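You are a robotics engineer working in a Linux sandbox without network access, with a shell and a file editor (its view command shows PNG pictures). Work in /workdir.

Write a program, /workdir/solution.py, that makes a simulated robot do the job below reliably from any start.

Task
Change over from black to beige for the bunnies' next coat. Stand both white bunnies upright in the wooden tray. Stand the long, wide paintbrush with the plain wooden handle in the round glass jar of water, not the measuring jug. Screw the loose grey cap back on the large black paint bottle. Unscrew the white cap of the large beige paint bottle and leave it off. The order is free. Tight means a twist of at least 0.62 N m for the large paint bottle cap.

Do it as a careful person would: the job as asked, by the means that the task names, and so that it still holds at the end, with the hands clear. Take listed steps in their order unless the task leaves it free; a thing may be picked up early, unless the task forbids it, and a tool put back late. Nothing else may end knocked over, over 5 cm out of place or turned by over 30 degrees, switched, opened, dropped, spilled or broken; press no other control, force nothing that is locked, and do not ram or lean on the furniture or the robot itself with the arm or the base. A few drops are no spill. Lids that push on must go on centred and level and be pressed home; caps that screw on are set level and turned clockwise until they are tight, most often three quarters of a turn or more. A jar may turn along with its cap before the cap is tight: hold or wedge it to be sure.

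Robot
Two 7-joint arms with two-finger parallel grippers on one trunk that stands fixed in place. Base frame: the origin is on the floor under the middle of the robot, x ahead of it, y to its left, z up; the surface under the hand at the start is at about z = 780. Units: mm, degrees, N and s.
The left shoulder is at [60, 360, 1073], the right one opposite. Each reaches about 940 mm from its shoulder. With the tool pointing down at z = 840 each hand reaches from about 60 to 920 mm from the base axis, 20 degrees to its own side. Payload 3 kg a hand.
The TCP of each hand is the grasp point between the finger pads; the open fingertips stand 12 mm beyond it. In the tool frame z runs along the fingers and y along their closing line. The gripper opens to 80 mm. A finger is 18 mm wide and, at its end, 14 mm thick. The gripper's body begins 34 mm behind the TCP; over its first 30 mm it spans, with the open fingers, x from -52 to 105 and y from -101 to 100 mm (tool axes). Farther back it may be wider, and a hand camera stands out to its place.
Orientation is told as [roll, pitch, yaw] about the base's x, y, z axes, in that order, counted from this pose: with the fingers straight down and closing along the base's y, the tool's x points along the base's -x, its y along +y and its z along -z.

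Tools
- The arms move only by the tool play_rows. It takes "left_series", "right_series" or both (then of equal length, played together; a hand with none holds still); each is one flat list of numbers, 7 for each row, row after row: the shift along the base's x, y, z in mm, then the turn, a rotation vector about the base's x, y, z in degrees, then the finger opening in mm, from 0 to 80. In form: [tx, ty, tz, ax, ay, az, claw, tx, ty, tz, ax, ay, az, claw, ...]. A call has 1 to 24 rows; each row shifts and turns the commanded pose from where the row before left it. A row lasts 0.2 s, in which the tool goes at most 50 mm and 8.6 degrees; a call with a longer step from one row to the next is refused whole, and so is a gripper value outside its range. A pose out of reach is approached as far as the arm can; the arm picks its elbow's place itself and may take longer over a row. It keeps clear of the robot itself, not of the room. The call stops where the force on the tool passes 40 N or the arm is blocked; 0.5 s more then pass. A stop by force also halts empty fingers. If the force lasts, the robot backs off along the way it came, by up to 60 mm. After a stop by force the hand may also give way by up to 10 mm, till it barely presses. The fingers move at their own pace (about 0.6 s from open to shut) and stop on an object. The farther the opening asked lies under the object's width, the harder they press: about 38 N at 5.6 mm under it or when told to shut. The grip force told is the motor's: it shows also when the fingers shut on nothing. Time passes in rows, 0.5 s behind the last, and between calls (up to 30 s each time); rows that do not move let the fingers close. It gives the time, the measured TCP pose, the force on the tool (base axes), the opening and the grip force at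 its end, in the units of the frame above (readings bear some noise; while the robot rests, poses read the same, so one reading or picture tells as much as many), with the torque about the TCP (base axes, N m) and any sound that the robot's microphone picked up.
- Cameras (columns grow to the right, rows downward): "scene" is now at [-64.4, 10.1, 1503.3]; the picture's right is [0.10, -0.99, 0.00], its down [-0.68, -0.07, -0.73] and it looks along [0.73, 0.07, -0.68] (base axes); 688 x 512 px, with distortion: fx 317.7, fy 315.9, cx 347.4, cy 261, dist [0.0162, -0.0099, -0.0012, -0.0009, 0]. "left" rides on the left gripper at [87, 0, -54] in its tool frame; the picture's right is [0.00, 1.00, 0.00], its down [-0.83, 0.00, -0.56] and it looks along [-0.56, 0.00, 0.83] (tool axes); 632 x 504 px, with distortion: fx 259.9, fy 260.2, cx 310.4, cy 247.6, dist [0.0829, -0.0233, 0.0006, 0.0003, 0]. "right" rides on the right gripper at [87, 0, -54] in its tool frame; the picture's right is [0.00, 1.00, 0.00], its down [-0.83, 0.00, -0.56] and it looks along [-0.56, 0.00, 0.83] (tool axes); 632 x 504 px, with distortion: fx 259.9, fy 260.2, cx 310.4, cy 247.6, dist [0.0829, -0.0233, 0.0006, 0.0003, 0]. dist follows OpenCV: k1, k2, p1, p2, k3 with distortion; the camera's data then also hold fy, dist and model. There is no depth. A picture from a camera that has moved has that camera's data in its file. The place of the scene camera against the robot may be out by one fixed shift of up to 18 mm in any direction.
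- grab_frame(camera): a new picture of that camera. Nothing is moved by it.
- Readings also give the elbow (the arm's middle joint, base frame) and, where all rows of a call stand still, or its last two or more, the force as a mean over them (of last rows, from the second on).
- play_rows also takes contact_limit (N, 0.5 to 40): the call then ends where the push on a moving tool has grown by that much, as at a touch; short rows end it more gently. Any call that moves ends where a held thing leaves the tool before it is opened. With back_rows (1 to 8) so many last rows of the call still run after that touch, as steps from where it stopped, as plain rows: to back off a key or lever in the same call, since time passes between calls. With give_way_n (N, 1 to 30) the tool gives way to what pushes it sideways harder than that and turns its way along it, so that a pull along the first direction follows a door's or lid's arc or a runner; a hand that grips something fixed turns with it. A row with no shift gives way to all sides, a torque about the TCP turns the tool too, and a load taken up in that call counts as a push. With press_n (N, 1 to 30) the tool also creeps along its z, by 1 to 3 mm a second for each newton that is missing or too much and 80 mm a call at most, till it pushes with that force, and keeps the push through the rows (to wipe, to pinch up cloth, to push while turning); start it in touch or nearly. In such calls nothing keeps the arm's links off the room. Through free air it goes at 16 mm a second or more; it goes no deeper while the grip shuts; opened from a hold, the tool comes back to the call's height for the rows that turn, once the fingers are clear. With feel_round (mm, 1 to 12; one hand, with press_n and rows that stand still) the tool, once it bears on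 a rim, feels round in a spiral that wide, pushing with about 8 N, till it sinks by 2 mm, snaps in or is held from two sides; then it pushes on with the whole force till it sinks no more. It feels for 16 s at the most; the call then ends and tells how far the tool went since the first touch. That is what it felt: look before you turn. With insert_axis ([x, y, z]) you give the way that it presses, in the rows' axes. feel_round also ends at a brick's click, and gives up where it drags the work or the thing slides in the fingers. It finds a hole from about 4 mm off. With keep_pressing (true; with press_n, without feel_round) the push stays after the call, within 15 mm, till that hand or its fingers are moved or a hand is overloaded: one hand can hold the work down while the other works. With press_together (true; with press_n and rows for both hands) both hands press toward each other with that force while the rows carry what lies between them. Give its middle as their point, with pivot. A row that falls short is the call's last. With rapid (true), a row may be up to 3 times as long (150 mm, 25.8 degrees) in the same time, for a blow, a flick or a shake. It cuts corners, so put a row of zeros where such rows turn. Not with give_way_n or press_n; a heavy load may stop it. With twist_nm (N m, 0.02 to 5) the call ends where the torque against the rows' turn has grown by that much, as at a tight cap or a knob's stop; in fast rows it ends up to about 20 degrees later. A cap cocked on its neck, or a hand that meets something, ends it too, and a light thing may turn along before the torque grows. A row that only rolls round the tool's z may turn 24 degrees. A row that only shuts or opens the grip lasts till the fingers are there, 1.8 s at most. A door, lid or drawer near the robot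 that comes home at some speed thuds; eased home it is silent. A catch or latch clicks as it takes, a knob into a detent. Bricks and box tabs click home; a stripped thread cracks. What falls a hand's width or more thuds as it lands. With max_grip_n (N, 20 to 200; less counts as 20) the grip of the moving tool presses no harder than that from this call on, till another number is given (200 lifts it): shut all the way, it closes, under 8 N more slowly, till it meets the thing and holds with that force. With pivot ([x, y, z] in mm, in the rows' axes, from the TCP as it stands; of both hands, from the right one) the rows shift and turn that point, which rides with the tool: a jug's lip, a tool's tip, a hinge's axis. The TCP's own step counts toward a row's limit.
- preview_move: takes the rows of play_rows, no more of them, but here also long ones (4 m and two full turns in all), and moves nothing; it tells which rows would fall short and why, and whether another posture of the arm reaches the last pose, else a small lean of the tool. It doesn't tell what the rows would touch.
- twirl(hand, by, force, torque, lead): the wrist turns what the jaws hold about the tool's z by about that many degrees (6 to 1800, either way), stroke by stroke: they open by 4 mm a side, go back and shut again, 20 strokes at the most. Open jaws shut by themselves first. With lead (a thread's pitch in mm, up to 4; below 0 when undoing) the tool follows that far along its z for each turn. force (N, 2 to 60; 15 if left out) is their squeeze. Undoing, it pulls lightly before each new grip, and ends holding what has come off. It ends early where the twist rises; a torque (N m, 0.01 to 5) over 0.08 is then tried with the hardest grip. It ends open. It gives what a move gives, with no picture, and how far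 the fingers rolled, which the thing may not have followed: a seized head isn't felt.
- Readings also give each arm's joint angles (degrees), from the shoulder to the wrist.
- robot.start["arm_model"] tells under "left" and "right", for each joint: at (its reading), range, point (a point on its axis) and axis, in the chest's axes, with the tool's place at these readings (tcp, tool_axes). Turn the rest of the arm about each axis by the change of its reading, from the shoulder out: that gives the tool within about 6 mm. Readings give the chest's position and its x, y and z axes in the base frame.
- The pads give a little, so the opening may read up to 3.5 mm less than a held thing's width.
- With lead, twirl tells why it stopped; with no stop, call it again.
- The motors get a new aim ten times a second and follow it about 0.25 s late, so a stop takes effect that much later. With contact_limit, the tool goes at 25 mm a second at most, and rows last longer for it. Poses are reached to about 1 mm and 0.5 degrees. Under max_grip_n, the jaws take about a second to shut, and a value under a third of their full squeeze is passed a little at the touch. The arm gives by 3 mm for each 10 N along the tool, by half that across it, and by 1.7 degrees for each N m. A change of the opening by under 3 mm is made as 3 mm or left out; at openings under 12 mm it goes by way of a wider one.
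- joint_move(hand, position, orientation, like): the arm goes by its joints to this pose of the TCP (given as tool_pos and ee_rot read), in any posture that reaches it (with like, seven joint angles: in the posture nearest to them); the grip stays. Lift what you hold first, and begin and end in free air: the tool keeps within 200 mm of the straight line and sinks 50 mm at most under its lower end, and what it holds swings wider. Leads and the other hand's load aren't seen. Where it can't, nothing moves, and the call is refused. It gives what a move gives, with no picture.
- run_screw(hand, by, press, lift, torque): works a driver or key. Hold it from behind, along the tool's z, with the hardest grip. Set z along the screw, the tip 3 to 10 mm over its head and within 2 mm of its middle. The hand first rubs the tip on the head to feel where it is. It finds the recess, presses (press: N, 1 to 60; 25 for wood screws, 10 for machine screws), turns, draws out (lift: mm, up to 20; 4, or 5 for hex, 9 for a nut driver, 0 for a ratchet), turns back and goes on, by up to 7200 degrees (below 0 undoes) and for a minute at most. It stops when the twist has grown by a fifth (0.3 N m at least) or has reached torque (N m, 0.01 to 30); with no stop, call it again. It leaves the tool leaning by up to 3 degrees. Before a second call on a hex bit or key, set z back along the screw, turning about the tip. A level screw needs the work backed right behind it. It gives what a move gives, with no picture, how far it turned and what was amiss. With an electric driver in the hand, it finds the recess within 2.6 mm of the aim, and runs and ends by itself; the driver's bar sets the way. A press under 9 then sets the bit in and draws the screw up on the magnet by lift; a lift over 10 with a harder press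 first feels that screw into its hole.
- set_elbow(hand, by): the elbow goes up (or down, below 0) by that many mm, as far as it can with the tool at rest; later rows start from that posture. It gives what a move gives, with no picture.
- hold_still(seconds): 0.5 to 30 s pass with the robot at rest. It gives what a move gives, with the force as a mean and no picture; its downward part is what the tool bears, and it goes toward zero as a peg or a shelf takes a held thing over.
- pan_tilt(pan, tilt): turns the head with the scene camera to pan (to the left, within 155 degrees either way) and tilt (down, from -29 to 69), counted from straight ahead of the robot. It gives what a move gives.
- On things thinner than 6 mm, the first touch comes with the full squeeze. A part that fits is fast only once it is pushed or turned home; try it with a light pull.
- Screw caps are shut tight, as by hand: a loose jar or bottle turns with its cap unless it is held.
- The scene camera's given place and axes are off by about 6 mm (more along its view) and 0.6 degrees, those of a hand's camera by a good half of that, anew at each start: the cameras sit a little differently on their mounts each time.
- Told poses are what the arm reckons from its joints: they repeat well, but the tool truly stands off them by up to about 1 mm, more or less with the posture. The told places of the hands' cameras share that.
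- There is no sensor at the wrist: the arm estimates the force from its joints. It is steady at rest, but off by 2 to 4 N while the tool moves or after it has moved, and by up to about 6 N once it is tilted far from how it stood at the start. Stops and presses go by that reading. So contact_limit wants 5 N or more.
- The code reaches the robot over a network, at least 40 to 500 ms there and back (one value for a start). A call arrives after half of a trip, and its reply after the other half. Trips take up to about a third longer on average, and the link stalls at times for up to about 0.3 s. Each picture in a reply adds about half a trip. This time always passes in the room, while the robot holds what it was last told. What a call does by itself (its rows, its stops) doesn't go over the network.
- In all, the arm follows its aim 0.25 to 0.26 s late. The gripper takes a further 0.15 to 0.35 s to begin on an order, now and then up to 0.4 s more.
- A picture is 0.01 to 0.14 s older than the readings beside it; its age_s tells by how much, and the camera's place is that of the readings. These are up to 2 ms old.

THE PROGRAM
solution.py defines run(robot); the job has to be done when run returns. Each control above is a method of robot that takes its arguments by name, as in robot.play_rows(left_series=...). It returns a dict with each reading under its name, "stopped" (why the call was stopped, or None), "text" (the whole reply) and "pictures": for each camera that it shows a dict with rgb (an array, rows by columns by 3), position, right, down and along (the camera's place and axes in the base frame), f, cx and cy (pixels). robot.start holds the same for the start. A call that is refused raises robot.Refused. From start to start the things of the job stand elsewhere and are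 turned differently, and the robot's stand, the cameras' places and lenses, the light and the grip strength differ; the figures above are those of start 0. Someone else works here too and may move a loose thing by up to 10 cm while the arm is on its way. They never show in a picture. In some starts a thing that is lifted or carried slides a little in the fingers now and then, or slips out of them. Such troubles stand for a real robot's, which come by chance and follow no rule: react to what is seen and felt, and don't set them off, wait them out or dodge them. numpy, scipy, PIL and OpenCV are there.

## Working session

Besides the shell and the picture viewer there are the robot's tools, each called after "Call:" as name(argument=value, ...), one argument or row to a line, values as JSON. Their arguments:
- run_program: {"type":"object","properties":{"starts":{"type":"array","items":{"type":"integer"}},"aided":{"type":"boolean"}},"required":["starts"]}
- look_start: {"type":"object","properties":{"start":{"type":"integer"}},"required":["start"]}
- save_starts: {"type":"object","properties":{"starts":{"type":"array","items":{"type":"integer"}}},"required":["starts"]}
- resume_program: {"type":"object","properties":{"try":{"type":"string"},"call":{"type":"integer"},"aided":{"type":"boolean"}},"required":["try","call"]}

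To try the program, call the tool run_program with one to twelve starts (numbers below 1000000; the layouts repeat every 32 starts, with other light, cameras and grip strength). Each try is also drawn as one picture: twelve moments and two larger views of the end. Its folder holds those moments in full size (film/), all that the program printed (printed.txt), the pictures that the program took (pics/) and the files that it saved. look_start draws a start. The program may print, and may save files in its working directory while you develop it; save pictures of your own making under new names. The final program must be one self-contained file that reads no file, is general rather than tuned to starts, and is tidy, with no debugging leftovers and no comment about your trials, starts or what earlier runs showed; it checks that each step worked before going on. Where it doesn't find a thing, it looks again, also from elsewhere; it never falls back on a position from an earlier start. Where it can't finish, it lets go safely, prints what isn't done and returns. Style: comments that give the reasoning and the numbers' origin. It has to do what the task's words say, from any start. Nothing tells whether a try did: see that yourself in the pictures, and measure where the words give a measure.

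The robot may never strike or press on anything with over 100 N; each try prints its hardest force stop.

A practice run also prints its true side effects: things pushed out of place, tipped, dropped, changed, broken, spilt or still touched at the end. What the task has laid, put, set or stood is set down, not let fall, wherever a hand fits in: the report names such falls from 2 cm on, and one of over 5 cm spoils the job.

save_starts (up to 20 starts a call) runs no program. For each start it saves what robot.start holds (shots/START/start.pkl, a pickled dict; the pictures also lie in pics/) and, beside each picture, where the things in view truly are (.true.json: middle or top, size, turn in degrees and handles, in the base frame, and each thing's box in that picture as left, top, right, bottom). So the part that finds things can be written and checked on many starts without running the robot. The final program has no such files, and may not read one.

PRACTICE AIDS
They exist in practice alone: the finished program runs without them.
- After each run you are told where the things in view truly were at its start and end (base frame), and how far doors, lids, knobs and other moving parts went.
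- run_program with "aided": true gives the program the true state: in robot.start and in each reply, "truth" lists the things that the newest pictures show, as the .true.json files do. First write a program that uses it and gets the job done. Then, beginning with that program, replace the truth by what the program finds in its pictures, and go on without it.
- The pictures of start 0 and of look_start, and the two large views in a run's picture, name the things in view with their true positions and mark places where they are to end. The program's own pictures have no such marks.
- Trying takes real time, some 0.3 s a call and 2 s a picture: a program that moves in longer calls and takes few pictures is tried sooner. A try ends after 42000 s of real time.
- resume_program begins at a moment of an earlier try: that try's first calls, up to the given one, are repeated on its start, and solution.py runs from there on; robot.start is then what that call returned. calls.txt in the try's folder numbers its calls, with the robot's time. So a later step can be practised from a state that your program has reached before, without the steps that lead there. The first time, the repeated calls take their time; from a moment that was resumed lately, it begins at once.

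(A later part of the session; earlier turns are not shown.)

```bash
cd /workdir && ls && wc -l src/*.py dev/*.py && cat mk.sh && cat src/p0.py src/p1.py
```

```text
__pycache__
dev
mk.sh
mont.py
pics
runs
shots
solution.py
src
start0
summ.py
v
    94 src/p0.py
   162 src/p1.py
   417 src/p2.py
   215 src/p3.py
   235 src/p4.py
   508 src/p5.py
    51 dev/base.py
    18 dev/bunviews.py
    29 dev/calib.py
    18 dev/cam.py
    10 dev/clut.py
    43 dev/colours.py
     7 dev/data.py
    18 dev/e1.py
    32 dev/e2.py
    25 dev/e3.py
    58 dev/e4.py
    33 dev/e5.py
     6 dev/e6.py
    20 dev/e7.py
    21 dev/e8.py
    20 dev/e9.py
     2 dev/ed.py
    23 dev/evalp.py
    23 dev/evb.py
    18 dev/evc.py
     6 dev/evs.py
    44 dev/fitbun.py
    36 dev/fitbun2.py
    37 dev/fitbun3.py
    40 dev/kin.py
    21 dev/layouts.py
    57 dev/lib.py
    22 dev/lying.py
    19 dev/mem.py
    54 dev/motion0.py
    17 dev/pads.py
    17 dev/pads2.py
    35 dev/pads3.py
    44 dev/plan.py
    47 dev/plan2.py
    18 dev/rests.py
     8 dev/sheet.py
    17 dev/sweepcap.py
    15 dev/t.py
    16 dev/t2.py
    15 dev/t3.py
    11 dev/t4.py
     7 dev/t5.py
     8 dev/t75.py
    11 dev/t75b.py
    74 dev/tail.py
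    14 dev/world.py
  2816 total
#!/bin/sh
cd /workdir; if [ "$1" = final ]; then cat src/p[0-9].py > solution.py; else cat src/p[0-9].py dev/tail.py > solution.py; fi; python -m py_compile solution.py && wc -l solution.py
"""Change the paint over from black to beige.

Both bunnies go into the tray, the grey cap is screwed onto the black bottle, the
white cap comes off the beige bottle and the wide brush is stood in the water jar.

Things are found with the hand cameras by matching simple models of their colours
and outlines. Every grasp is chosen from a family of grasps by how much room it
leaves round the hand and how far the joints stay from their limits. A step that
goes wrong raises Trouble; the hands then let go, the bench is surveyed again and
the step is begun anew.

Units are mm, degrees and N. A pose is a 4 x 4 matrix in the base frame.
"""
from collections import namedtuple
from contextlib import suppress
from functools import cached_property
from itertools import product

import cv2
import numpy as np
from scipy import ndimage
from scipy.optimize import minimize
from scipy.spatial.transform import Rotation

TABLE = 780.0                       # height of the bench top
OPEN = 80.0                         # widest opening of the fingers
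DOWN = np.diag([-1.0, 1.0, -1.0])   # tool axes with the fingers straight down
UP = np.array([0.0, 0.0, 1.0])


class Trouble(Exception):
    """A step did not go as planned."""


# ------------------------------------------------------------------ geometry

def turn(x=0.0, y=0.0, z=0.0):
    """Rotation matrix of a rotation vector in degrees."""
    return Rotation.from_rotvec([x, y, z], degrees=True).as_matrix()


def turn_between(a, b):
    """Rotation vector in degrees that takes the axes of pose a to those of b."""
    return Rotation.from_matrix(b[:3, :3] @ a[:3, :3].T).as_rotvec(degrees=True)


def pose(place=(0, 0, 0), axes=np.eye(3)):
    matrix = np.eye(4)
    matrix[:3, :3], matrix[:3, 3] = axes, place
    return matrix


def raised(start, by):
    return pose(by * UP) @ start


def upright_tool(xy, z, yaw):
    return pose([xy[0], xy[1], z], turn(z=yaw) @ DOWN)


def apply(matrix, points):
    return np.asarray(points) @ matrix[:3, :3].T + matrix[:3, 3]


def unit(vectors):
    vectors = np.asarray(vectors, float)
    return vectors / np.maximum(np.linalg.norm(vectors, axis=-1, keepdims=True), 1e-9)


def heading(degrees):
    """Level unit vector(s) with that azimuth."""
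    angle = np.radians(degrees)
    return np.stack([np.cos(angle), np.sin(angle), 0 * angle], -1)


def azimuth(vector):
    return np.degrees(np.arctan2(vector[1], vector[0]))


def apart(a, b):
    """Level distance between two poses."""
    return np.linalg.norm(a[:2, 3] - b[:2, 3])


def lean_of(axis):
    """Rotation vector of the shortest turn that takes the vertical to this axis."""
    return unit(np.cross(UP, axis)) * np.degrees(np.arccos(np.clip(axis[2], -1, 1)))


def grid(*axes):
    """All combinations of the given coordinates, one point a row."""
    return np.stack(np.meshgrid(*axes, indexing="ij"), -1).reshape(-1, len(axes))


# ------------------------------------------------------------------- pictures

# A hand camera's nominal pose in the tool frame (columns: right, down, along).
MOUNT = pose([87, 0, -54], np.array([[0, -0.827, -0.562], [1, 0, 0], [0, -0.562, 0.827]]))

# Sharp edges of the dark pad at +y with the fingers open, in the tool frame, as
# measured in hand pictures. Each runs with the dark side to its right.
PAD_EDGES = [((9, 40.5, 9.3), (9, 48, 9.3)), ((9, 49, 8), (9, 49, -4.5)),
             ((6, 48.4, -5), (-8, 48.4, -5)), ((-9, 47.5, -4.8), (-9, 41.5, -4.8)),
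             ((-9, 40.6, -3.5), (-9, 40.3, -0.5)), ((-8, 39.9, 9.8), (-4, 39.8, 10.2))]


# Tints (see View.tints) of the materials, and how far light and shade move them.
TINTS = {
    "plaster": ((-0.20, 0.015, -0.050), (0.30, 0.022, 0.022)),
    "grey": ((-0.22, -0.070, 0.050), (0.25, 0.028, 0.024)),
    "white": ((-0.10, 0.000, -0.010), (0.25, 0.030, 0.030)),
    "shade": ((-0.50, 0.000, -0.010), (0.20, 0.030, 0.030)),
    "water": ((-0.30, -0.050, 0.015), (0.25, 0.022, 0.035)),
    "pine": ((-0.15, 0.070, -0.170), (0.30, 0.040, 0.060)),
    "bamboo": ((-0.50, 0.165, -0.330), (0.40, 0.060, 0.130)),
    "beige": ((-0.80, 0.200, -0.360), (0.45, 0.080, 0.170)),
    "brown": ((-2.30, 0.420, -0.900), (0.70, 0.200, 0.400)),
    "teal": ((-1.20, -0.800, -0.080), (0.50, 0.350, 0.120)),
    "black": ((-2.90, 0.000, 0.000), (0.80, 0.400, 0.400)),
}


def sample(image, pixels):
    """Bilinear look-up of an image at an array (rows, columns, 2) of pixel places."""
    return np.concatenate([cv2.remap(image, pixels[i:i + 30000], None, cv2.INTER_LINEAR)
                           for i in range(0, len(pixels), 30000)])      # remap's size limit


class View:
    """A hand camera's picture, freed of lens distortion, and the pose it was taken from."""

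    def __init__(self, picture, tool, opening, mount=MOUNT, load=()):
        self.lens = np.array([[picture["f"], 0, picture["cx"]],
                              [0, picture.get("fy", picture["f"]), picture["cy"]], [0, 0, 1]])
        self.size = picture["rgb"].shape[1::-1]
        maps = cv2.initUndistortRectifyMap(self.lens, np.array(picture.get("dist", [0.0] * 5)),
                                           None, self.lens, self.size, cv2.CV_32FC1)
        self.rgb = cv2.remap(np.ascontiguousarray(picture["rgb"]), *maps, cv2.INTER_CUBIC)
        self.inside = cv2.remap(np.ones(self.size[::-1], np.uint8), *maps, cv2.INTER_NEAREST)
        self.tool, self.opening, self.mount, self.load = tool, opening, mount, load
        self.maps = {}

    @property
    def eye(self):
        return apply(self.tool, self.mount[:3, 3])

    def pixels(self, points, shifts=np.zeros((1, 3))):
        """Pixel places (shift, point, 2) of points of the base frame, moved by each shift."""
        matrix = self.lens @ (self.tool @ self.mount)[:3, :3].T
        rays = (((points - self.eye) @ matrix.T).astype(np.float32)
                + (shifts @ matrix.T).astype(np.float32)[:, None])
        return np.clip(rays[..., :2] / np.maximum(rays[..., 2:], 1e-3), -9999, 9999)

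    @cached_property
    def clear(self):
        """1 where the picture shows the room, 0 where it shows the hand or its load."""
        mask, gap = self.inside.copy(), self.opening / 2
        parts = [grid([-19, 19], [-60, 60], [-33, -50]), grid([12, 19], [-104, 104], [-33, -36])]
        for side in (1, -1):
            tip = grid([-9, 9], side * np.array([gap, gap + 14]), [-6, 10])
            root = grid([-11, 11], side * np.array([gap + 4, gap + 27]), [-34])
            parts += [tip, np.vstack([tip[::2], root])]
        for corners in [*parts, *self.load]:
            outline = cv2.convexHull(self.pixels(apply(self.tool, corners))[0].astype(np.int32))
            cv2.fillConvexPoly(mask, outline, 0)
        return cv2.erode(mask, np.ones((9, 9), np.uint8)).astype(np.float32)

    @cached_property
    def tints(self):
        """Log brightness, redness and blueness, all nought for the bare bench."""
        logs = np.log(cv2.GaussianBlur(self.rgb + np.float32(8), (0, 0), 1.0))
        mixing, ceiling = np.float32([[1 / 3, 1, 0], [1 / 3, -1, -1], [1 / 3, 0, 1]]), np.log(258)

        def bench_tint(shown):
            """The bench is the bulk of what is light and nearly grey, whatever the colour cast."""
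            pale = np.vstack([shown[np.abs(shown[:, 0] - shown[:, 2]) < 0.3], [ceiling] * 3]) @ mixing
            return np.median(pale[pale[:, 0] >= np.percentile(pale[:, 0], 40)], 0)

        # An overexposed channel does not count for the cast, and is taken to be the brightest.
        shown = logs[::4, ::4][self.clear[::4, ::4] > 0]
        _, red, blue = bench_tint(shown[shown.max(1) < ceiling])
        even = logs - np.float32(np.array([red, 0, blue]) - (red + blue) / 3 + bench_tint(shown)[0])
        return np.where(logs < ceiling, even, even.max(2, keepdims=True)) @ mixing

    def like(self, material):
        """How much each pixel looks like the material, and self.clear, both from 0 to 255."""
        if material not in self.maps:
            middle, spread = np.float32(TINTS[material])
            match = np.exp(-0.5 * (((self.tints - middle) / spread) ** 2).sum(2))
            self.maps[material] = np.uint8(255.5 * np.dstack([match * self.clear, self.clear]))
        return self.maps[material]

    @cached_property
    def bare(self):
        """1 in the wide, smooth, bench-coloured parts of the picture."""
        light, red, blue = cv2.GaussianBlur(self.tints, (0, 0), 1.2).transpose(2, 0, 1)
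        slope = np.hypot(cv2.Sobel(light, -1, 1, 0), cv2.Sobel(light, -1, 0, 1)) / 8
        plain = (light > -0.7) & (np.hypot(red, blue) < 0.035) & (slope < 0.018) & (self.clear > 0)
        _, labels, stats, _ = cv2.connectedComponentsWithStats(np.uint8(plain), connectivity=4)
        return np.uint8(plain & (stats[labels, cv2.CC_STAT_AREA] > 15000))

    def edges(self, hue):
        """Edge strength times (cos, sin) of twice the edge normal's angle, and self.clear.

        Twice the angle makes light-to-dark and dark-to-light alike. Strength is
        taken against the surroundings, so that the faint rim of a white thing
        counts nearly as much as print on a label. Steps from yellow to blue, which
        shadows do not make, count hue times over.
        """
        if hue not in self.maps:
            logs = np.log(self.rgb + np.float32(40))
            image = np.dstack([cv2.GaussianBlur(logs, (0, 0), 0.9),
                               cv2.GaussianBlur(logs @ np.float32([0.5, 0.5, -1]) * hue, (0, 0), 1.5)])
            dx, dy = (cv2.Sobel(image, -1, *order) for order in ((1, 0), (0, 1)))
            cos, sin = (dx * dx - dy * dy).sum(2), (2 * dx * dy).sum(2)
            strength = np.sqrt(np.hypot(cos, sin)) + 1e-6
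            grain = np.median(strength[self.clear > 0])
            weight = self.clear / strength / (cv2.GaussianBlur(strength, (0, 0), 3) + 2.5 * grain)
            self.maps[hue] = np.dstack([cos * weight, sin * weight, self.clear])
        return self.maps[hue]


def calibrate_mount(views):
    """Find where a hand camera really sits from where it shows the open finger pads."""
    steps = np.linspace(0, 1, 6)[:, None]
    points = np.vstack([np.array(a) + steps * np.subtract(b, a) for a, b in PAD_EDGES])
    ahead = points + np.repeat([unit(np.subtract(b, a)) for a, b in PAD_EDGES], len(steps), 0)
    both = np.vstack([points, points * [1, -1, 1], ahead, ahead * [1, -1, 1]])
    count = 2 * len(points)
    # The median over several pictures blurs the background away and keeps the pads.
    grey = np.median([view.rgb.mean(2) for view in views], 0).astype(np.float32)
    lens = views[0].lens

    def mount_of(change):
        return pose(MOUNT[:3, 3] + change[:3], turn(*change[3:]) @ MOUNT[:3, :3])

    def cost(change, image):
        rays = apply(np.linalg.inv(mount_of(change)), both) @ lens.T
        at = rays[:, :2] / rays[:, 2:]
        normal = unit(at[count:] - at[:count])[:, ::-1] * [1, -1]
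        normal[count // 2:] *= -1
        light, dark = ndimage.map_coordinates(
            image, np.moveaxis([at[:count] + normal, at[:count] - normal], 2, 0)[::-1], order=1)
        # The mounts scatter by some 2.5 mm and 0.35 degrees.
        prior = np.sum((change / np.repeat([2.5, 0.35], 3)) ** 2)
        return -np.mean(np.tanh((light - dark) / 60)) + 0.0005 * prior

    steps = np.arange(-8, 8.1, 1.6)
    coarse = cv2.GaussianBlur(grey, (0, 0), 2.5)
    change = min((np.r_[shift, 0, 0, 0] for shift in grid(steps, steps, steps)),
                 key=lambda c: cost(c, coarse))
    for image in (coarse, cv2.GaussianBlur(grey, (0, 0), 1.0)):
        change = minimize(cost, change, (image,), "BFGS", options={"eps": 0.01}).x
    return mount_of(change)
```

```bash
cd /workdir && cat src/p2.py
```

```text
# --------------------------------------------------------------------- shapes
# Sizes were measured in rectified close views. A shape's origin is under its middle.

def ring(radius, z, count=12):
    return radius * heading(np.arange(count) * 360 / count) + z * UP


def strokes(corners, pitch=4.0):
    """Points along a polyline, and the step from each to the next."""
    points, steps = [], []
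    for a, b in zip(np.array(corners, float), np.array(corners[1:], float)):
        count = int(np.ceil(np.linalg.norm(b - a) / pitch))
        points.append(a + (np.arange(count)[:, None] + 0.5) / count * (b - a))
        steps.append(np.tile((b - a) / count, (count, 1)))
    return np.vstack(points), np.vstack(steps)


class Shape:
    """What a kind of thing looks like and how much room it takes.

    probes: (material, points, bulge, weight). The material shows (or, with a weight
        below nought, does not show) that far from the points towards the camera.
    balls: rows of x, y, z, radius that together fill the thing's top side.
    """
    rests = [np.eye(4)]     # the ways it can lie on the bench
    sought = [0]            # those of them that the probes are meant for
    yaws = [0]              # the turns about the vertical that look different
    spins = [0]             # turns about its own z that make no difference to a grasp
    pitch = 5               # grid pitch of the search by colour
    turned_probes = False   # whether the search by colour has to try the yaws too
    reach = 14              # how far from a spot of the right colour the outline may lie
    hue = 0                 # see View.edges
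    play = 3.5              # how far two sightings of it may differ if it has not moved

    def __init__(self, probes, balls, least):
        self.probes, self.balls, self.least = probes, np.array(balls, float), least

    def outline(self, eye):
        """Points on the edges that show from the eye, and a step along the edge at each."""
        raise NotImplementedError


class Round(Shape):
    """A thing with a vertical axis: whole rings, rings whose near half shows, and a wall."""
    reach = 32      # there are no yaws to try, so a wide search is cheap

    def __init__(self, whole, near, wall, probes, least):
        self.whole, self.near, self.wall = whole, near, wall
        radius, _, top = wall
        level = max(top, *(z for _, z in whole)) - 11
        middles = np.vstack([ring(radius - 11, level), ring(radius / 4, level, 3)])
        super().__init__(probes, np.insert(middles, 3, 11, axis=1), least)

    def rings(self, eye):
        return self.whole, self.near

    def outline(self, eye):
        whole, near = self.rings(eye)
        lines = [strokes(r * heading(np.linspace(0, 360, 37)) + z * UP, 99) for r, z in whole]
        radius, foot, top = self.wall
        reach = np.linalg.norm(eye[:2])
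        if reach > radius + 5:
            half = np.degrees(np.arccos(radius / reach))
            rim = heading(azimuth(eye) + np.linspace(-half, half, 15))
            lines += [strokes(r * rim + z * UP, 99) for r, z in near]
            lines += [strokes([radius * u + foot * UP, radius * u + top * UP]) for u in rim[[0, -1]]]
        return [np.vstack(part) for part in zip(*lines)]


class Cap(Round):
    """A loose cap as it looks upright (rest 0), on its side (1) or upside down (2)."""

    def __init__(self, outside, inside, rest):
        probes = [[(outside, ring(13, 24, 8), 0, 1)], [(outside, ring(7, 51, 6), 0, 1)],
                  [(inside, ring(11, 24, 6), 0, 1), (inside, ring(32, 24), 0, -1.5)]][rest]
        if rest < 2:    # a white cap differs from the bench only by the shade at its foot
            probes.append(("shade", ring(27 - 10 * rest, 0), 0, 1) if outside == "white"
                          else (outside, ring(42, 24), 0, -0.7))
        super().__init__([(24.5, 22)], [(26.5, 0)], (26, 2, 21), probes, least=(0.4, 0.55))
        self.rests, self.sought = [self.tipped(angle) for angle in (0, 90, 180)], [rest]
        if rest == 1:
            self.yaws, self.reach = np.arange(0, 360, 12), 20
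        else:
            self.spins = range(0, 360, 4)   # between the jar and a bottle few of these are free

    @staticmethod
    def tipped(angle):
        """Its pose on the bench when it is tipped by an angle."""
        height = np.abs(heading(angle)) @ [12, 26, 0]
        return pose(height * UP, turn(y=angle)) @ pose(-12 * UP)

    def rings(self, eye):
        if eye[2] < 0:
            return self.near + [(20, 0)], self.whole
        return (self.whole, self.near) if eye[2] > 24 else ([], self.whole + self.near)


class Tray(Shape):
    FLOOR = 5
    yaws, pitch, turned_probes = np.arange(0, 180, 6), 10, True
    play = 10       # its rim is rounded and so has no sharp outline

    def __init__(self):
        self.rim = self.frame(145, 70, 20, 6)
        super().__init__(
            [("bamboo", self.frame(130, 55, 10, 40)[0], 0, 1),
             ("bamboo", self.frame(158, 83, 15, 40)[0], 0, -1)],
            [(*point, 6) for point in self.frame(145, 70, 16, 5)[0]]
            + [(x, 0, self.FLOOR - 70, 70) for x in range(-80, 81, 20)], least=(0.35, 0.5))

    @staticmethod
    def frame(x, y, z, pitch):
        return strokes([(x, y, z), (-x, y, z), (-x, -y, z), (x, -y, z), (x, y, z)], pitch)

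    def outline(self, eye):
        return self.rim


class Brush(Shape):
    """x runs towards the bristles: pale handle to 70, ferrule to 107, pale bristles."""
    TIP, AXIS = 130, 5.5
    yaws, pitch, turned_probes = np.arange(0, 360, 3), 4, True
    play = 12       # along its length there is little to go by

    def __init__(self, placing=np.eye(4), least=(0.6, 0.45)):
        line, steps = strokes([(-128, 0, 3), (self.TIP, 0, 7)], 5)
        self.radii = np.interp(line[:, 0], [-128, -60, 20, 100, 130], [2.5, 4.8, 6.5, 6.5, 7])
        self.line, self.steps, self.placing = apply(placing, line), steps @ placing[:3, :3].T, placing
        probes = [("pine", grid([-110, -90, -45, -25, -5, 15, 55], [0], [self.AXIS]), 0.75),
                  ("pine", grid([114, 123], [0], [self.AXIS]), 0.25),
                  ("pine", grid([-145, 82, 97, 145], [0], [self.AXIS]), -0.8),
                  ("white", grid([-70, 0, 70], [-20, 20], [0]), 0.4),
                  ("pine", grid([-70, 0, 70], [-20, 20], [0]), -0.7)]
        super().__init__([(material, apply(placing, at), 0, weight) for material, at, weight in probes],
                         np.c_[self.line, self.radii], least)

    @classmethod
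    def standing(cls, tip, slope):
        """Its pose with the tip at a place and the handle rising at that slope."""
        return pose(tip, turn(y=slope)) @ pose([-cls.TIP, 0, -cls.AXIS])

    def outline(self, eye):
        aside = unit(np.cross(self.steps, eye - self.line)) * self.radii[:, None]
        lines = [(self.line + aside, self.steps), (self.line - aside, self.steps)]
        lines += [strokes(apply(self.placing, [(x, -7, 8), (x, 7, 8)]), 3) for x in (71, 107, self.TIP)]
        return [np.vstack(part) for part in zip(*lines)]


class Bunny(Shape):
    """A bunny as ellipsoids; x runs from its nose to its tail."""
    PARTS = np.array([  # middle, half axes, rotation vector
        [5.8, 0, 11.2, 20.4, 17.3, 17.2, 0, -10, 0],        # body
        [-12.7, 0, 31.3, 14.9, 13.6, 11.6, 0, -20, 0],      # head
        [-1.1, -3.5, 47.3, 6.4, 3.7, 12.7, -3, 1, 4],       # upright ear
        [3.2, 4.1, 41.8, 6, 3.9, 10, -10, 31, -15],         # bent ear
        [7.6, 0.3, 45.2, 5.9, 8.9, 3.8, -11, 28, 26],
        [-9.4, 12.2, 4.9, 10.1, 4.8, 5.6, 0, -8, -5],       # feet
        [-9.4, -12.2, 4.9, 10.1, 4.8, 5.6, 0, -8, 5],
        [24.4, 0, 14.8, 4.9, 5.6, 4.8, 0, 0, 0]])           # tail
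    # The directions that point down where that model lies stably: on its base, on
    # either side and on its face.
    DOWNS = [(0, 0, -1), (0.1, 0.97, 0.21), (0.1, -0.96, 0.26), (-0.95, 0, -0.31)]
    sought, yaws, reach = range(len(DOWNS)), np.arange(0, 360, 15), 20
    hue = 10        # plaster is as light as the bench, but a little yellower

    def __init__(self):
        self.middles = self.PARTS[:, :3]
        self.forms = np.array([turn(*part[6:]) * part[3:6] for part in self.PARTS])
        self.inverses = np.linalg.inv(self.forms)
        self.rests = [np.eye(4)]
        for down in unit(self.DOWNS[1:]):
            axes = turn(*lean_of(-down)).T
            depth = np.max(self.middles @ down + np.linalg.norm(down @ self.forms, axis=1))
            self.rests.append(pose([*-(axes @ [0, 0, 25])[:2], depth], axes))
        super().__init__(
            [("plaster", ring(7, 20, 5), 0, 1), ("plaster", ring(52, 10), 0, -1),
             ("teal", grid([0], [0], range(40, 80, 5)), 18, -2)],     # the band on a white bottle
            np.c_[self.middles, self.PARTS[:, 3:6].max(1)], least=(0.15, 0.42))

    def outline(self, eye):
        # In the space where an ellipsoid is the unit ball its outline is a great circle.
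        sight = unit(np.einsum("kij,kj->ki", self.inverses, eye - self.middles))
        a = unit(np.cross(sight, [0.3, 0.5, 0.1]))
        b = np.cross(sight, a)
        part = np.repeat(np.arange(len(a)), np.round(self.PARTS[:, 3:6].sum(1) * 0.7).astype(int))
        pitch = 2 * np.pi / np.bincount(part)[part, None]
        angle = np.cumsum(pitch, 0)
        cos, sin, forms = np.cos(angle), np.sin(angle), self.forms[part]
        points = self.middles[part] + np.einsum("nij,nj->ni", forms, cos * a[part] + sin * b[part])
        steps = pitch * np.einsum("nij,nj->ni", forms, cos * b[part] - sin * a[part])
        local = np.einsum("kij,nkj->nki", self.inverses, points[:, None] - self.middles)
        nearest = local + np.maximum(0, -(local * sight).sum(2))[..., None] * sight
        shows = (np.linalg.norm(nearest, axis=2).min(1) > 0.999) & (points[:, 2] > 0)
        return points[shows], steps[shows]


def bottle_shape(paint, cap=None):
    """A large bottle: the paint's colour on the label, a teal band above it, a mouth or a cap."""
    other, mouth = ("beige", "black") if paint == "black" else ("black", "brown")
    label = grid([0], [0], [40, 60, 80])
    probes = [(paint, label, 25, 0.4), (other, label, 25, -0.4), (paint, ring(50, 50), 0, -0.5),
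              ("teal", grid([0], [0], [104, 114]), 25, 0.4),
              (cap or mouth, ring(9, 150 if cap else 143, 6), 0, 0.4)]
    return Round(whole=[(24, 150)] if cap else [(17.5, 143)], near=[(25.5, 99), (25.5, 119)],
                 wall=(25.5, 10, 147 if cap else 122), probes=probes, least=(0.25, 0.6))


BUNNY, TRAY, BRUSH = Bunny(), Tray(), Brush()
WET_BRUSH = Brush(Brush.standing([33, 0, 8], 56), least=(0.25, 0.6))    # as it rests in the jar
GREY_CAPS = [Cap("grey", "black", rest) for rest in range(3)]
WHITE_CAPS = [Cap("white", "brown", rest) for rest in range(3)]
BLACK_OPEN, BLACK_CAPPED = bottle_shape("black"), bottle_shape("black", "grey")
BEIGE_OPEN, BEIGE_CAPPED = bottle_shape("beige"), bottle_shape("beige", "white")
# The jar shows both sides of its lip, the water's edge and its foot.
JAR = Round(whole=[(38, 96), (34, 93), (37.5, 44)], near=[(40.5, 4)], wall=(40.5, 10, 80),
            probes=[("water", ring(18, 44, 8), 0, 1), ("water", ring(60, 44), 0, -0.7)],
            least=(0.15, 0.6))


# ------------------------------------------------------------- finding things

def colour_scores(probes, views, place, shifts):
    """How well the colours fit a shape at the place, moved by each of the shifts."""
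    score = np.zeros(len(shifts))
    for material, points, bulge, weight in probes:
        sums = np.zeros((len(shifts), 2))
        for view in views:
            towards = unit((view.eye - place[:3, 3] - shifts) * [1, 1, 0]) * bulge
            pixels = view.pixels(apply(place, points), shifts + towards)
            sums += sample(view.like(material), pixels).mean(1) / 255
        score += weight * sums[:, 0] / np.maximum(sums[:, 1], 0.6)
    return score


def edge_scores(shape, views, place, shifts):
    """Mean strength of the edges that run along a shape's outline, for each shift."""
    total, seen, most = np.zeros(len(shifts)), np.zeros(len(shifts)), 1e-9
    for view in views:
        points, steps = shape.outline(apply(np.linalg.inv(place), view.eye))
        at, ahead = view.pixels(apply(place, np.vstack([points, points + steps / 4]))).reshape(2, -1, 2)
        shows = sample(view.clear, at[None])[0]
        if shows.mean() < 0.3:
            continue
        dx, dy = (ahead - at).T
        length = np.hypot(dx, dy) + 1e-6
        field = sample(view.edges(shape.hue), view.pixels(apply(place, points), shifts))
        total -= field[..., 0] @ ((dx * dx - dy * dy) / length) + field[..., 1] @ (2 * dx * dy / length)
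        seen += field[..., 2] @ length
        most = max(most, 0.7 * length[shows > 0].mean() * len(length))
    return total / np.maximum(seen, most)


class Sighting:
    """A shape at a place: its spot on the bench, its yaw and the way that it lies."""

    def __init__(self, shape, spot, yaw=0.0, rest=0, colour=0.0, edges=0.0):
        self.shape, self.spot, self.yaw, self.rest = shape, np.array(spot, float), yaw, rest
        self.colour, self.edges = colour, edges

    @property
    def footing(self):
        return pose(self.spot, turn(z=self.yaw))

    @property
    def pose(self):
        return self.footing @ self.shape.rests[self.rest]

    @property
    def balls(self):
        return np.c_[apply(self.pose, self.shape.balls[:, :3]), self.shape.balls[:, 3]]

    @property
    def score(self):
        return self.colour + self.edges

    @property
    def sure(self):
        return self.colour > self.shape.least[0] and self.edges > self.shape.least[1]

    def gap(self, other):
        return np.linalg.norm((self.spot - other.spot)[:2])


def best_near(guess, views, reach, pitch, yaws, rests):
    """The best match on a grid round a guess, over the given yaws and ways to lie."""
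    steps = np.arange(-reach, reach + pitch / 2, pitch)
    shifts, shape, best, colours = grid(steps, steps, [0]), guess.shape, None, None
    for yaw, rest in product(yaws, rests):
        trial = Sighting(shape, guess.spot, yaw, rest)
        if colours is None or shape.turned_probes:
            colours = colour_scores(shape.probes, views, trial.footing, shifts)
        edges = edge_scores(shape, views, trial.pose, shifts)
        # Colour tells roughly where the thing is; the edges tell exactly.
        merit = edges + colours * (1 if shape.turned_probes else 0.3)
        i = merit.argmax()
        if best is None or merit[i] > best[0]:
            best = merit[i], Sighting(shape, guess.spot + shifts[i], yaw, rest, colours[i], edges[i])
    return best[1]


def polish(guess, views, reach=4.0):
    """Close in on the best match near a guess, to a quarter of a millimetre."""
    yaws = guess.shape.yaws
    swing = (yaws[1] - yaws[0]) / 3 if len(yaws) > 1 else 0
    for reach, pitch in ((reach, 1), (1.5, 0.5), (0.5, 0.25)):
        turns = sorted({guess.yaw + swing * pitch * k for k in range(-2, 3)})
        guess = best_near(guess, views, reach, pitch, turns, [guess.rest])
    return guess


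def search(shape, views, spots, floor, count=8):
    """Sightings of a shape, best first. Colour picks a few of the spots; edges judge them."""
    spots = np.c_[spots, floor(spots)]
    if shape.turned_probes:
        material, points = shape.probes[0][:2]
        middle = [(material, points.mean(0, keepdims=True) * UP, 0, 1)]
        spots = spots[colour_scores(middle, views, pose(), spots) > 0.25]
    if not len(spots):
        return []
    yaws = shape.yaws if shape.turned_probes else [0]
    scores = np.array([colour_scores(shape.probes, views, pose(axes=turn(z=yaw)), spots)
                       for yaw in yaws])
    found = []
    for _ in range(count):
        k, i = np.unravel_index(scores.argmax(), scores.shape)
        if scores[k, i] < 0.6 * shape.least[0]:
            break
        scores[:, np.linalg.norm(spots - spots[i], axis=1) < 30] = 0
        turns = yaws[k] + (yaws[1] - yaws[0]) * np.linspace(-2, 2, 13) if len(yaws) > 1 else shape.yaws
        guess = Sighting(shape, spots[i])
        guesses = [best_near(guess, views, shape.reach, 2, turns, [rest]) for rest in shape.sought]
        best = max((polish(guess, views) for guess in guesses), key=lambda s: s.edges)
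        scores[:, np.linalg.norm(spots - best.spot, axis=1) < 30] = 0
        if best.colour < shape.least[0] / 2:
            continue        # the outline has run off to something else
        if all(best.gap(other) > 30 or best.score > other.score for other in found):
            found = [other for other in found if best.gap(other) > 30] + [best]
    return sorted(found, key=lambda s: -s.score)


# ------------------------------------------------------------------ the bench

CELL, CORNER, CELLS = 3.0, np.array([100.0, -900.0]), (300, 630)    # the map's grid
CLUTTER_HEIGHT = 38     # that of the paint cups, which stand nearest to the work


def cell_of(points):
    """Map indices of points, as a pair of arrays."""
    index = np.round((np.asarray(points)[..., :2] - CORNER) / CELL).astype(int)
    return tuple(np.moveaxis(np.clip(index, 0, np.subtract(CELLS, 1)), -1, 0))


def disc(radius):
    return cv2.getStructuringElement(cv2.MORPH_ELLIPSE, (2 * round(radius / CELL) + 1,) * 2)


def height_map(things):
    """Heights above the bench of things that are given as balls."""
    heights = np.zeros(CELLS, np.float32)
    balls = [ball for thing in things for ball in thing.balls]
    for x, y, z, radius in sorted(balls, key=lambda ball: ball[2] + ball[3]):
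        row, column = np.round(([x, y] - CORNER) / CELL * 16).astype(int).tolist()
        cv2.circle(heights, (column, row), round(radius / CELL * 16), z + radius - TABLE, -1, shift=4)
    return heights


class Bench:
    """Where the bench top is and where it is bare, from views that look down on it."""

    def __init__(self, views):
        points = np.c_[CORNER + CELL * grid(*map(range, CELLS)), np.full(np.prod(CELLS), TABLE)]
        # One view of bare bench settles it: in the others something tall may be in the way.
        self.bare = np.max([sample(view.bare, view.pixels(points).reshape(*CELLS, 2))
                            for view in views], 0)
        closed = cv2.morphologyEx(cv2.erode(self.bare, disc(6)), cv2.MORPH_DILATE, disc(6))
        _, labels, stats, _ = cv2.connectedComponentsWithStats(closed)
        largest = np.uint8(labels == 1 + stats[1:, cv2.CC_STAT_AREA].argmax())
        top = cv2.fillConvexPoly(0 * largest, cv2.convexHull(cv2.findNonZero(largest)), 1)
        self.inset = cv2.distanceTransform(top, cv2.DIST_L2, 5) * CELL      # from the edge
        self.front = CORNER[0] + CELL * top.any(1).argmax()
        self.clutter = np.zeros(CELLS, np.float32)

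    def spots(self, pitch, around=None, reach=125):
        """Grid points on the bench, all of them or those near a place."""
        if around is None:
            spots = CORNER + grid(*(np.arange(0, CELL * n, pitch) for n in CELLS))
        else:
            steps = np.arange(-reach, reach + 1, pitch)
            spots = around[:2] + grid(steps, steps)
        return spots[self.inset[cell_of(spots)] > 12]

    def note_clutter(self, known):
        """Take what is neither bare, a known thing, nor a mere line for other things' places."""
        explained = cv2.dilate(np.uint8(height_map(known) > 0), disc(24))
        rest = np.uint8((self.bare == 0) & (self.inset > 0) & (explained == 0))
        self.clutter = np.float32(CLUTTER_HEIGHT) * cv2.dilate(cv2.erode(rest, disc(15)), disc(12))


class Room:
    """Tells how far a hand stays from what stands on the bench."""
    GAPS = (3, 6, 9, 12, 18, 24)

    def __init__(self, heights):
        grown = [cv2.dilate(heights, disc(gap)) for gap in self.GAPS]
        # Fingertips have to go almost down to the bench or to the tray's floor.
        self.tops = [TABLE + high + np.where(high > Tray.FLOOR + 1, gap, 1)
                     for gap, high in zip(self.GAPS, grown)]

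    def gaps_at(self, places):
        """The widest of GAPS, or nought, that each row of points of the base frame keeps."""
        cells = cell_of(places)
        return np.max([gap * (places[..., 2] >= top[cells]).all(1)
                       for gap, top in zip(self.GAPS, self.tops)], 0)

    def gaps(self, tools, points):
        """The same for points of the tool frame, at each tool pose."""
        return self.gaps_at(points @ tools[:, :3, :3].transpose(0, 2, 1) + tools[:, None, :3, 3])
```

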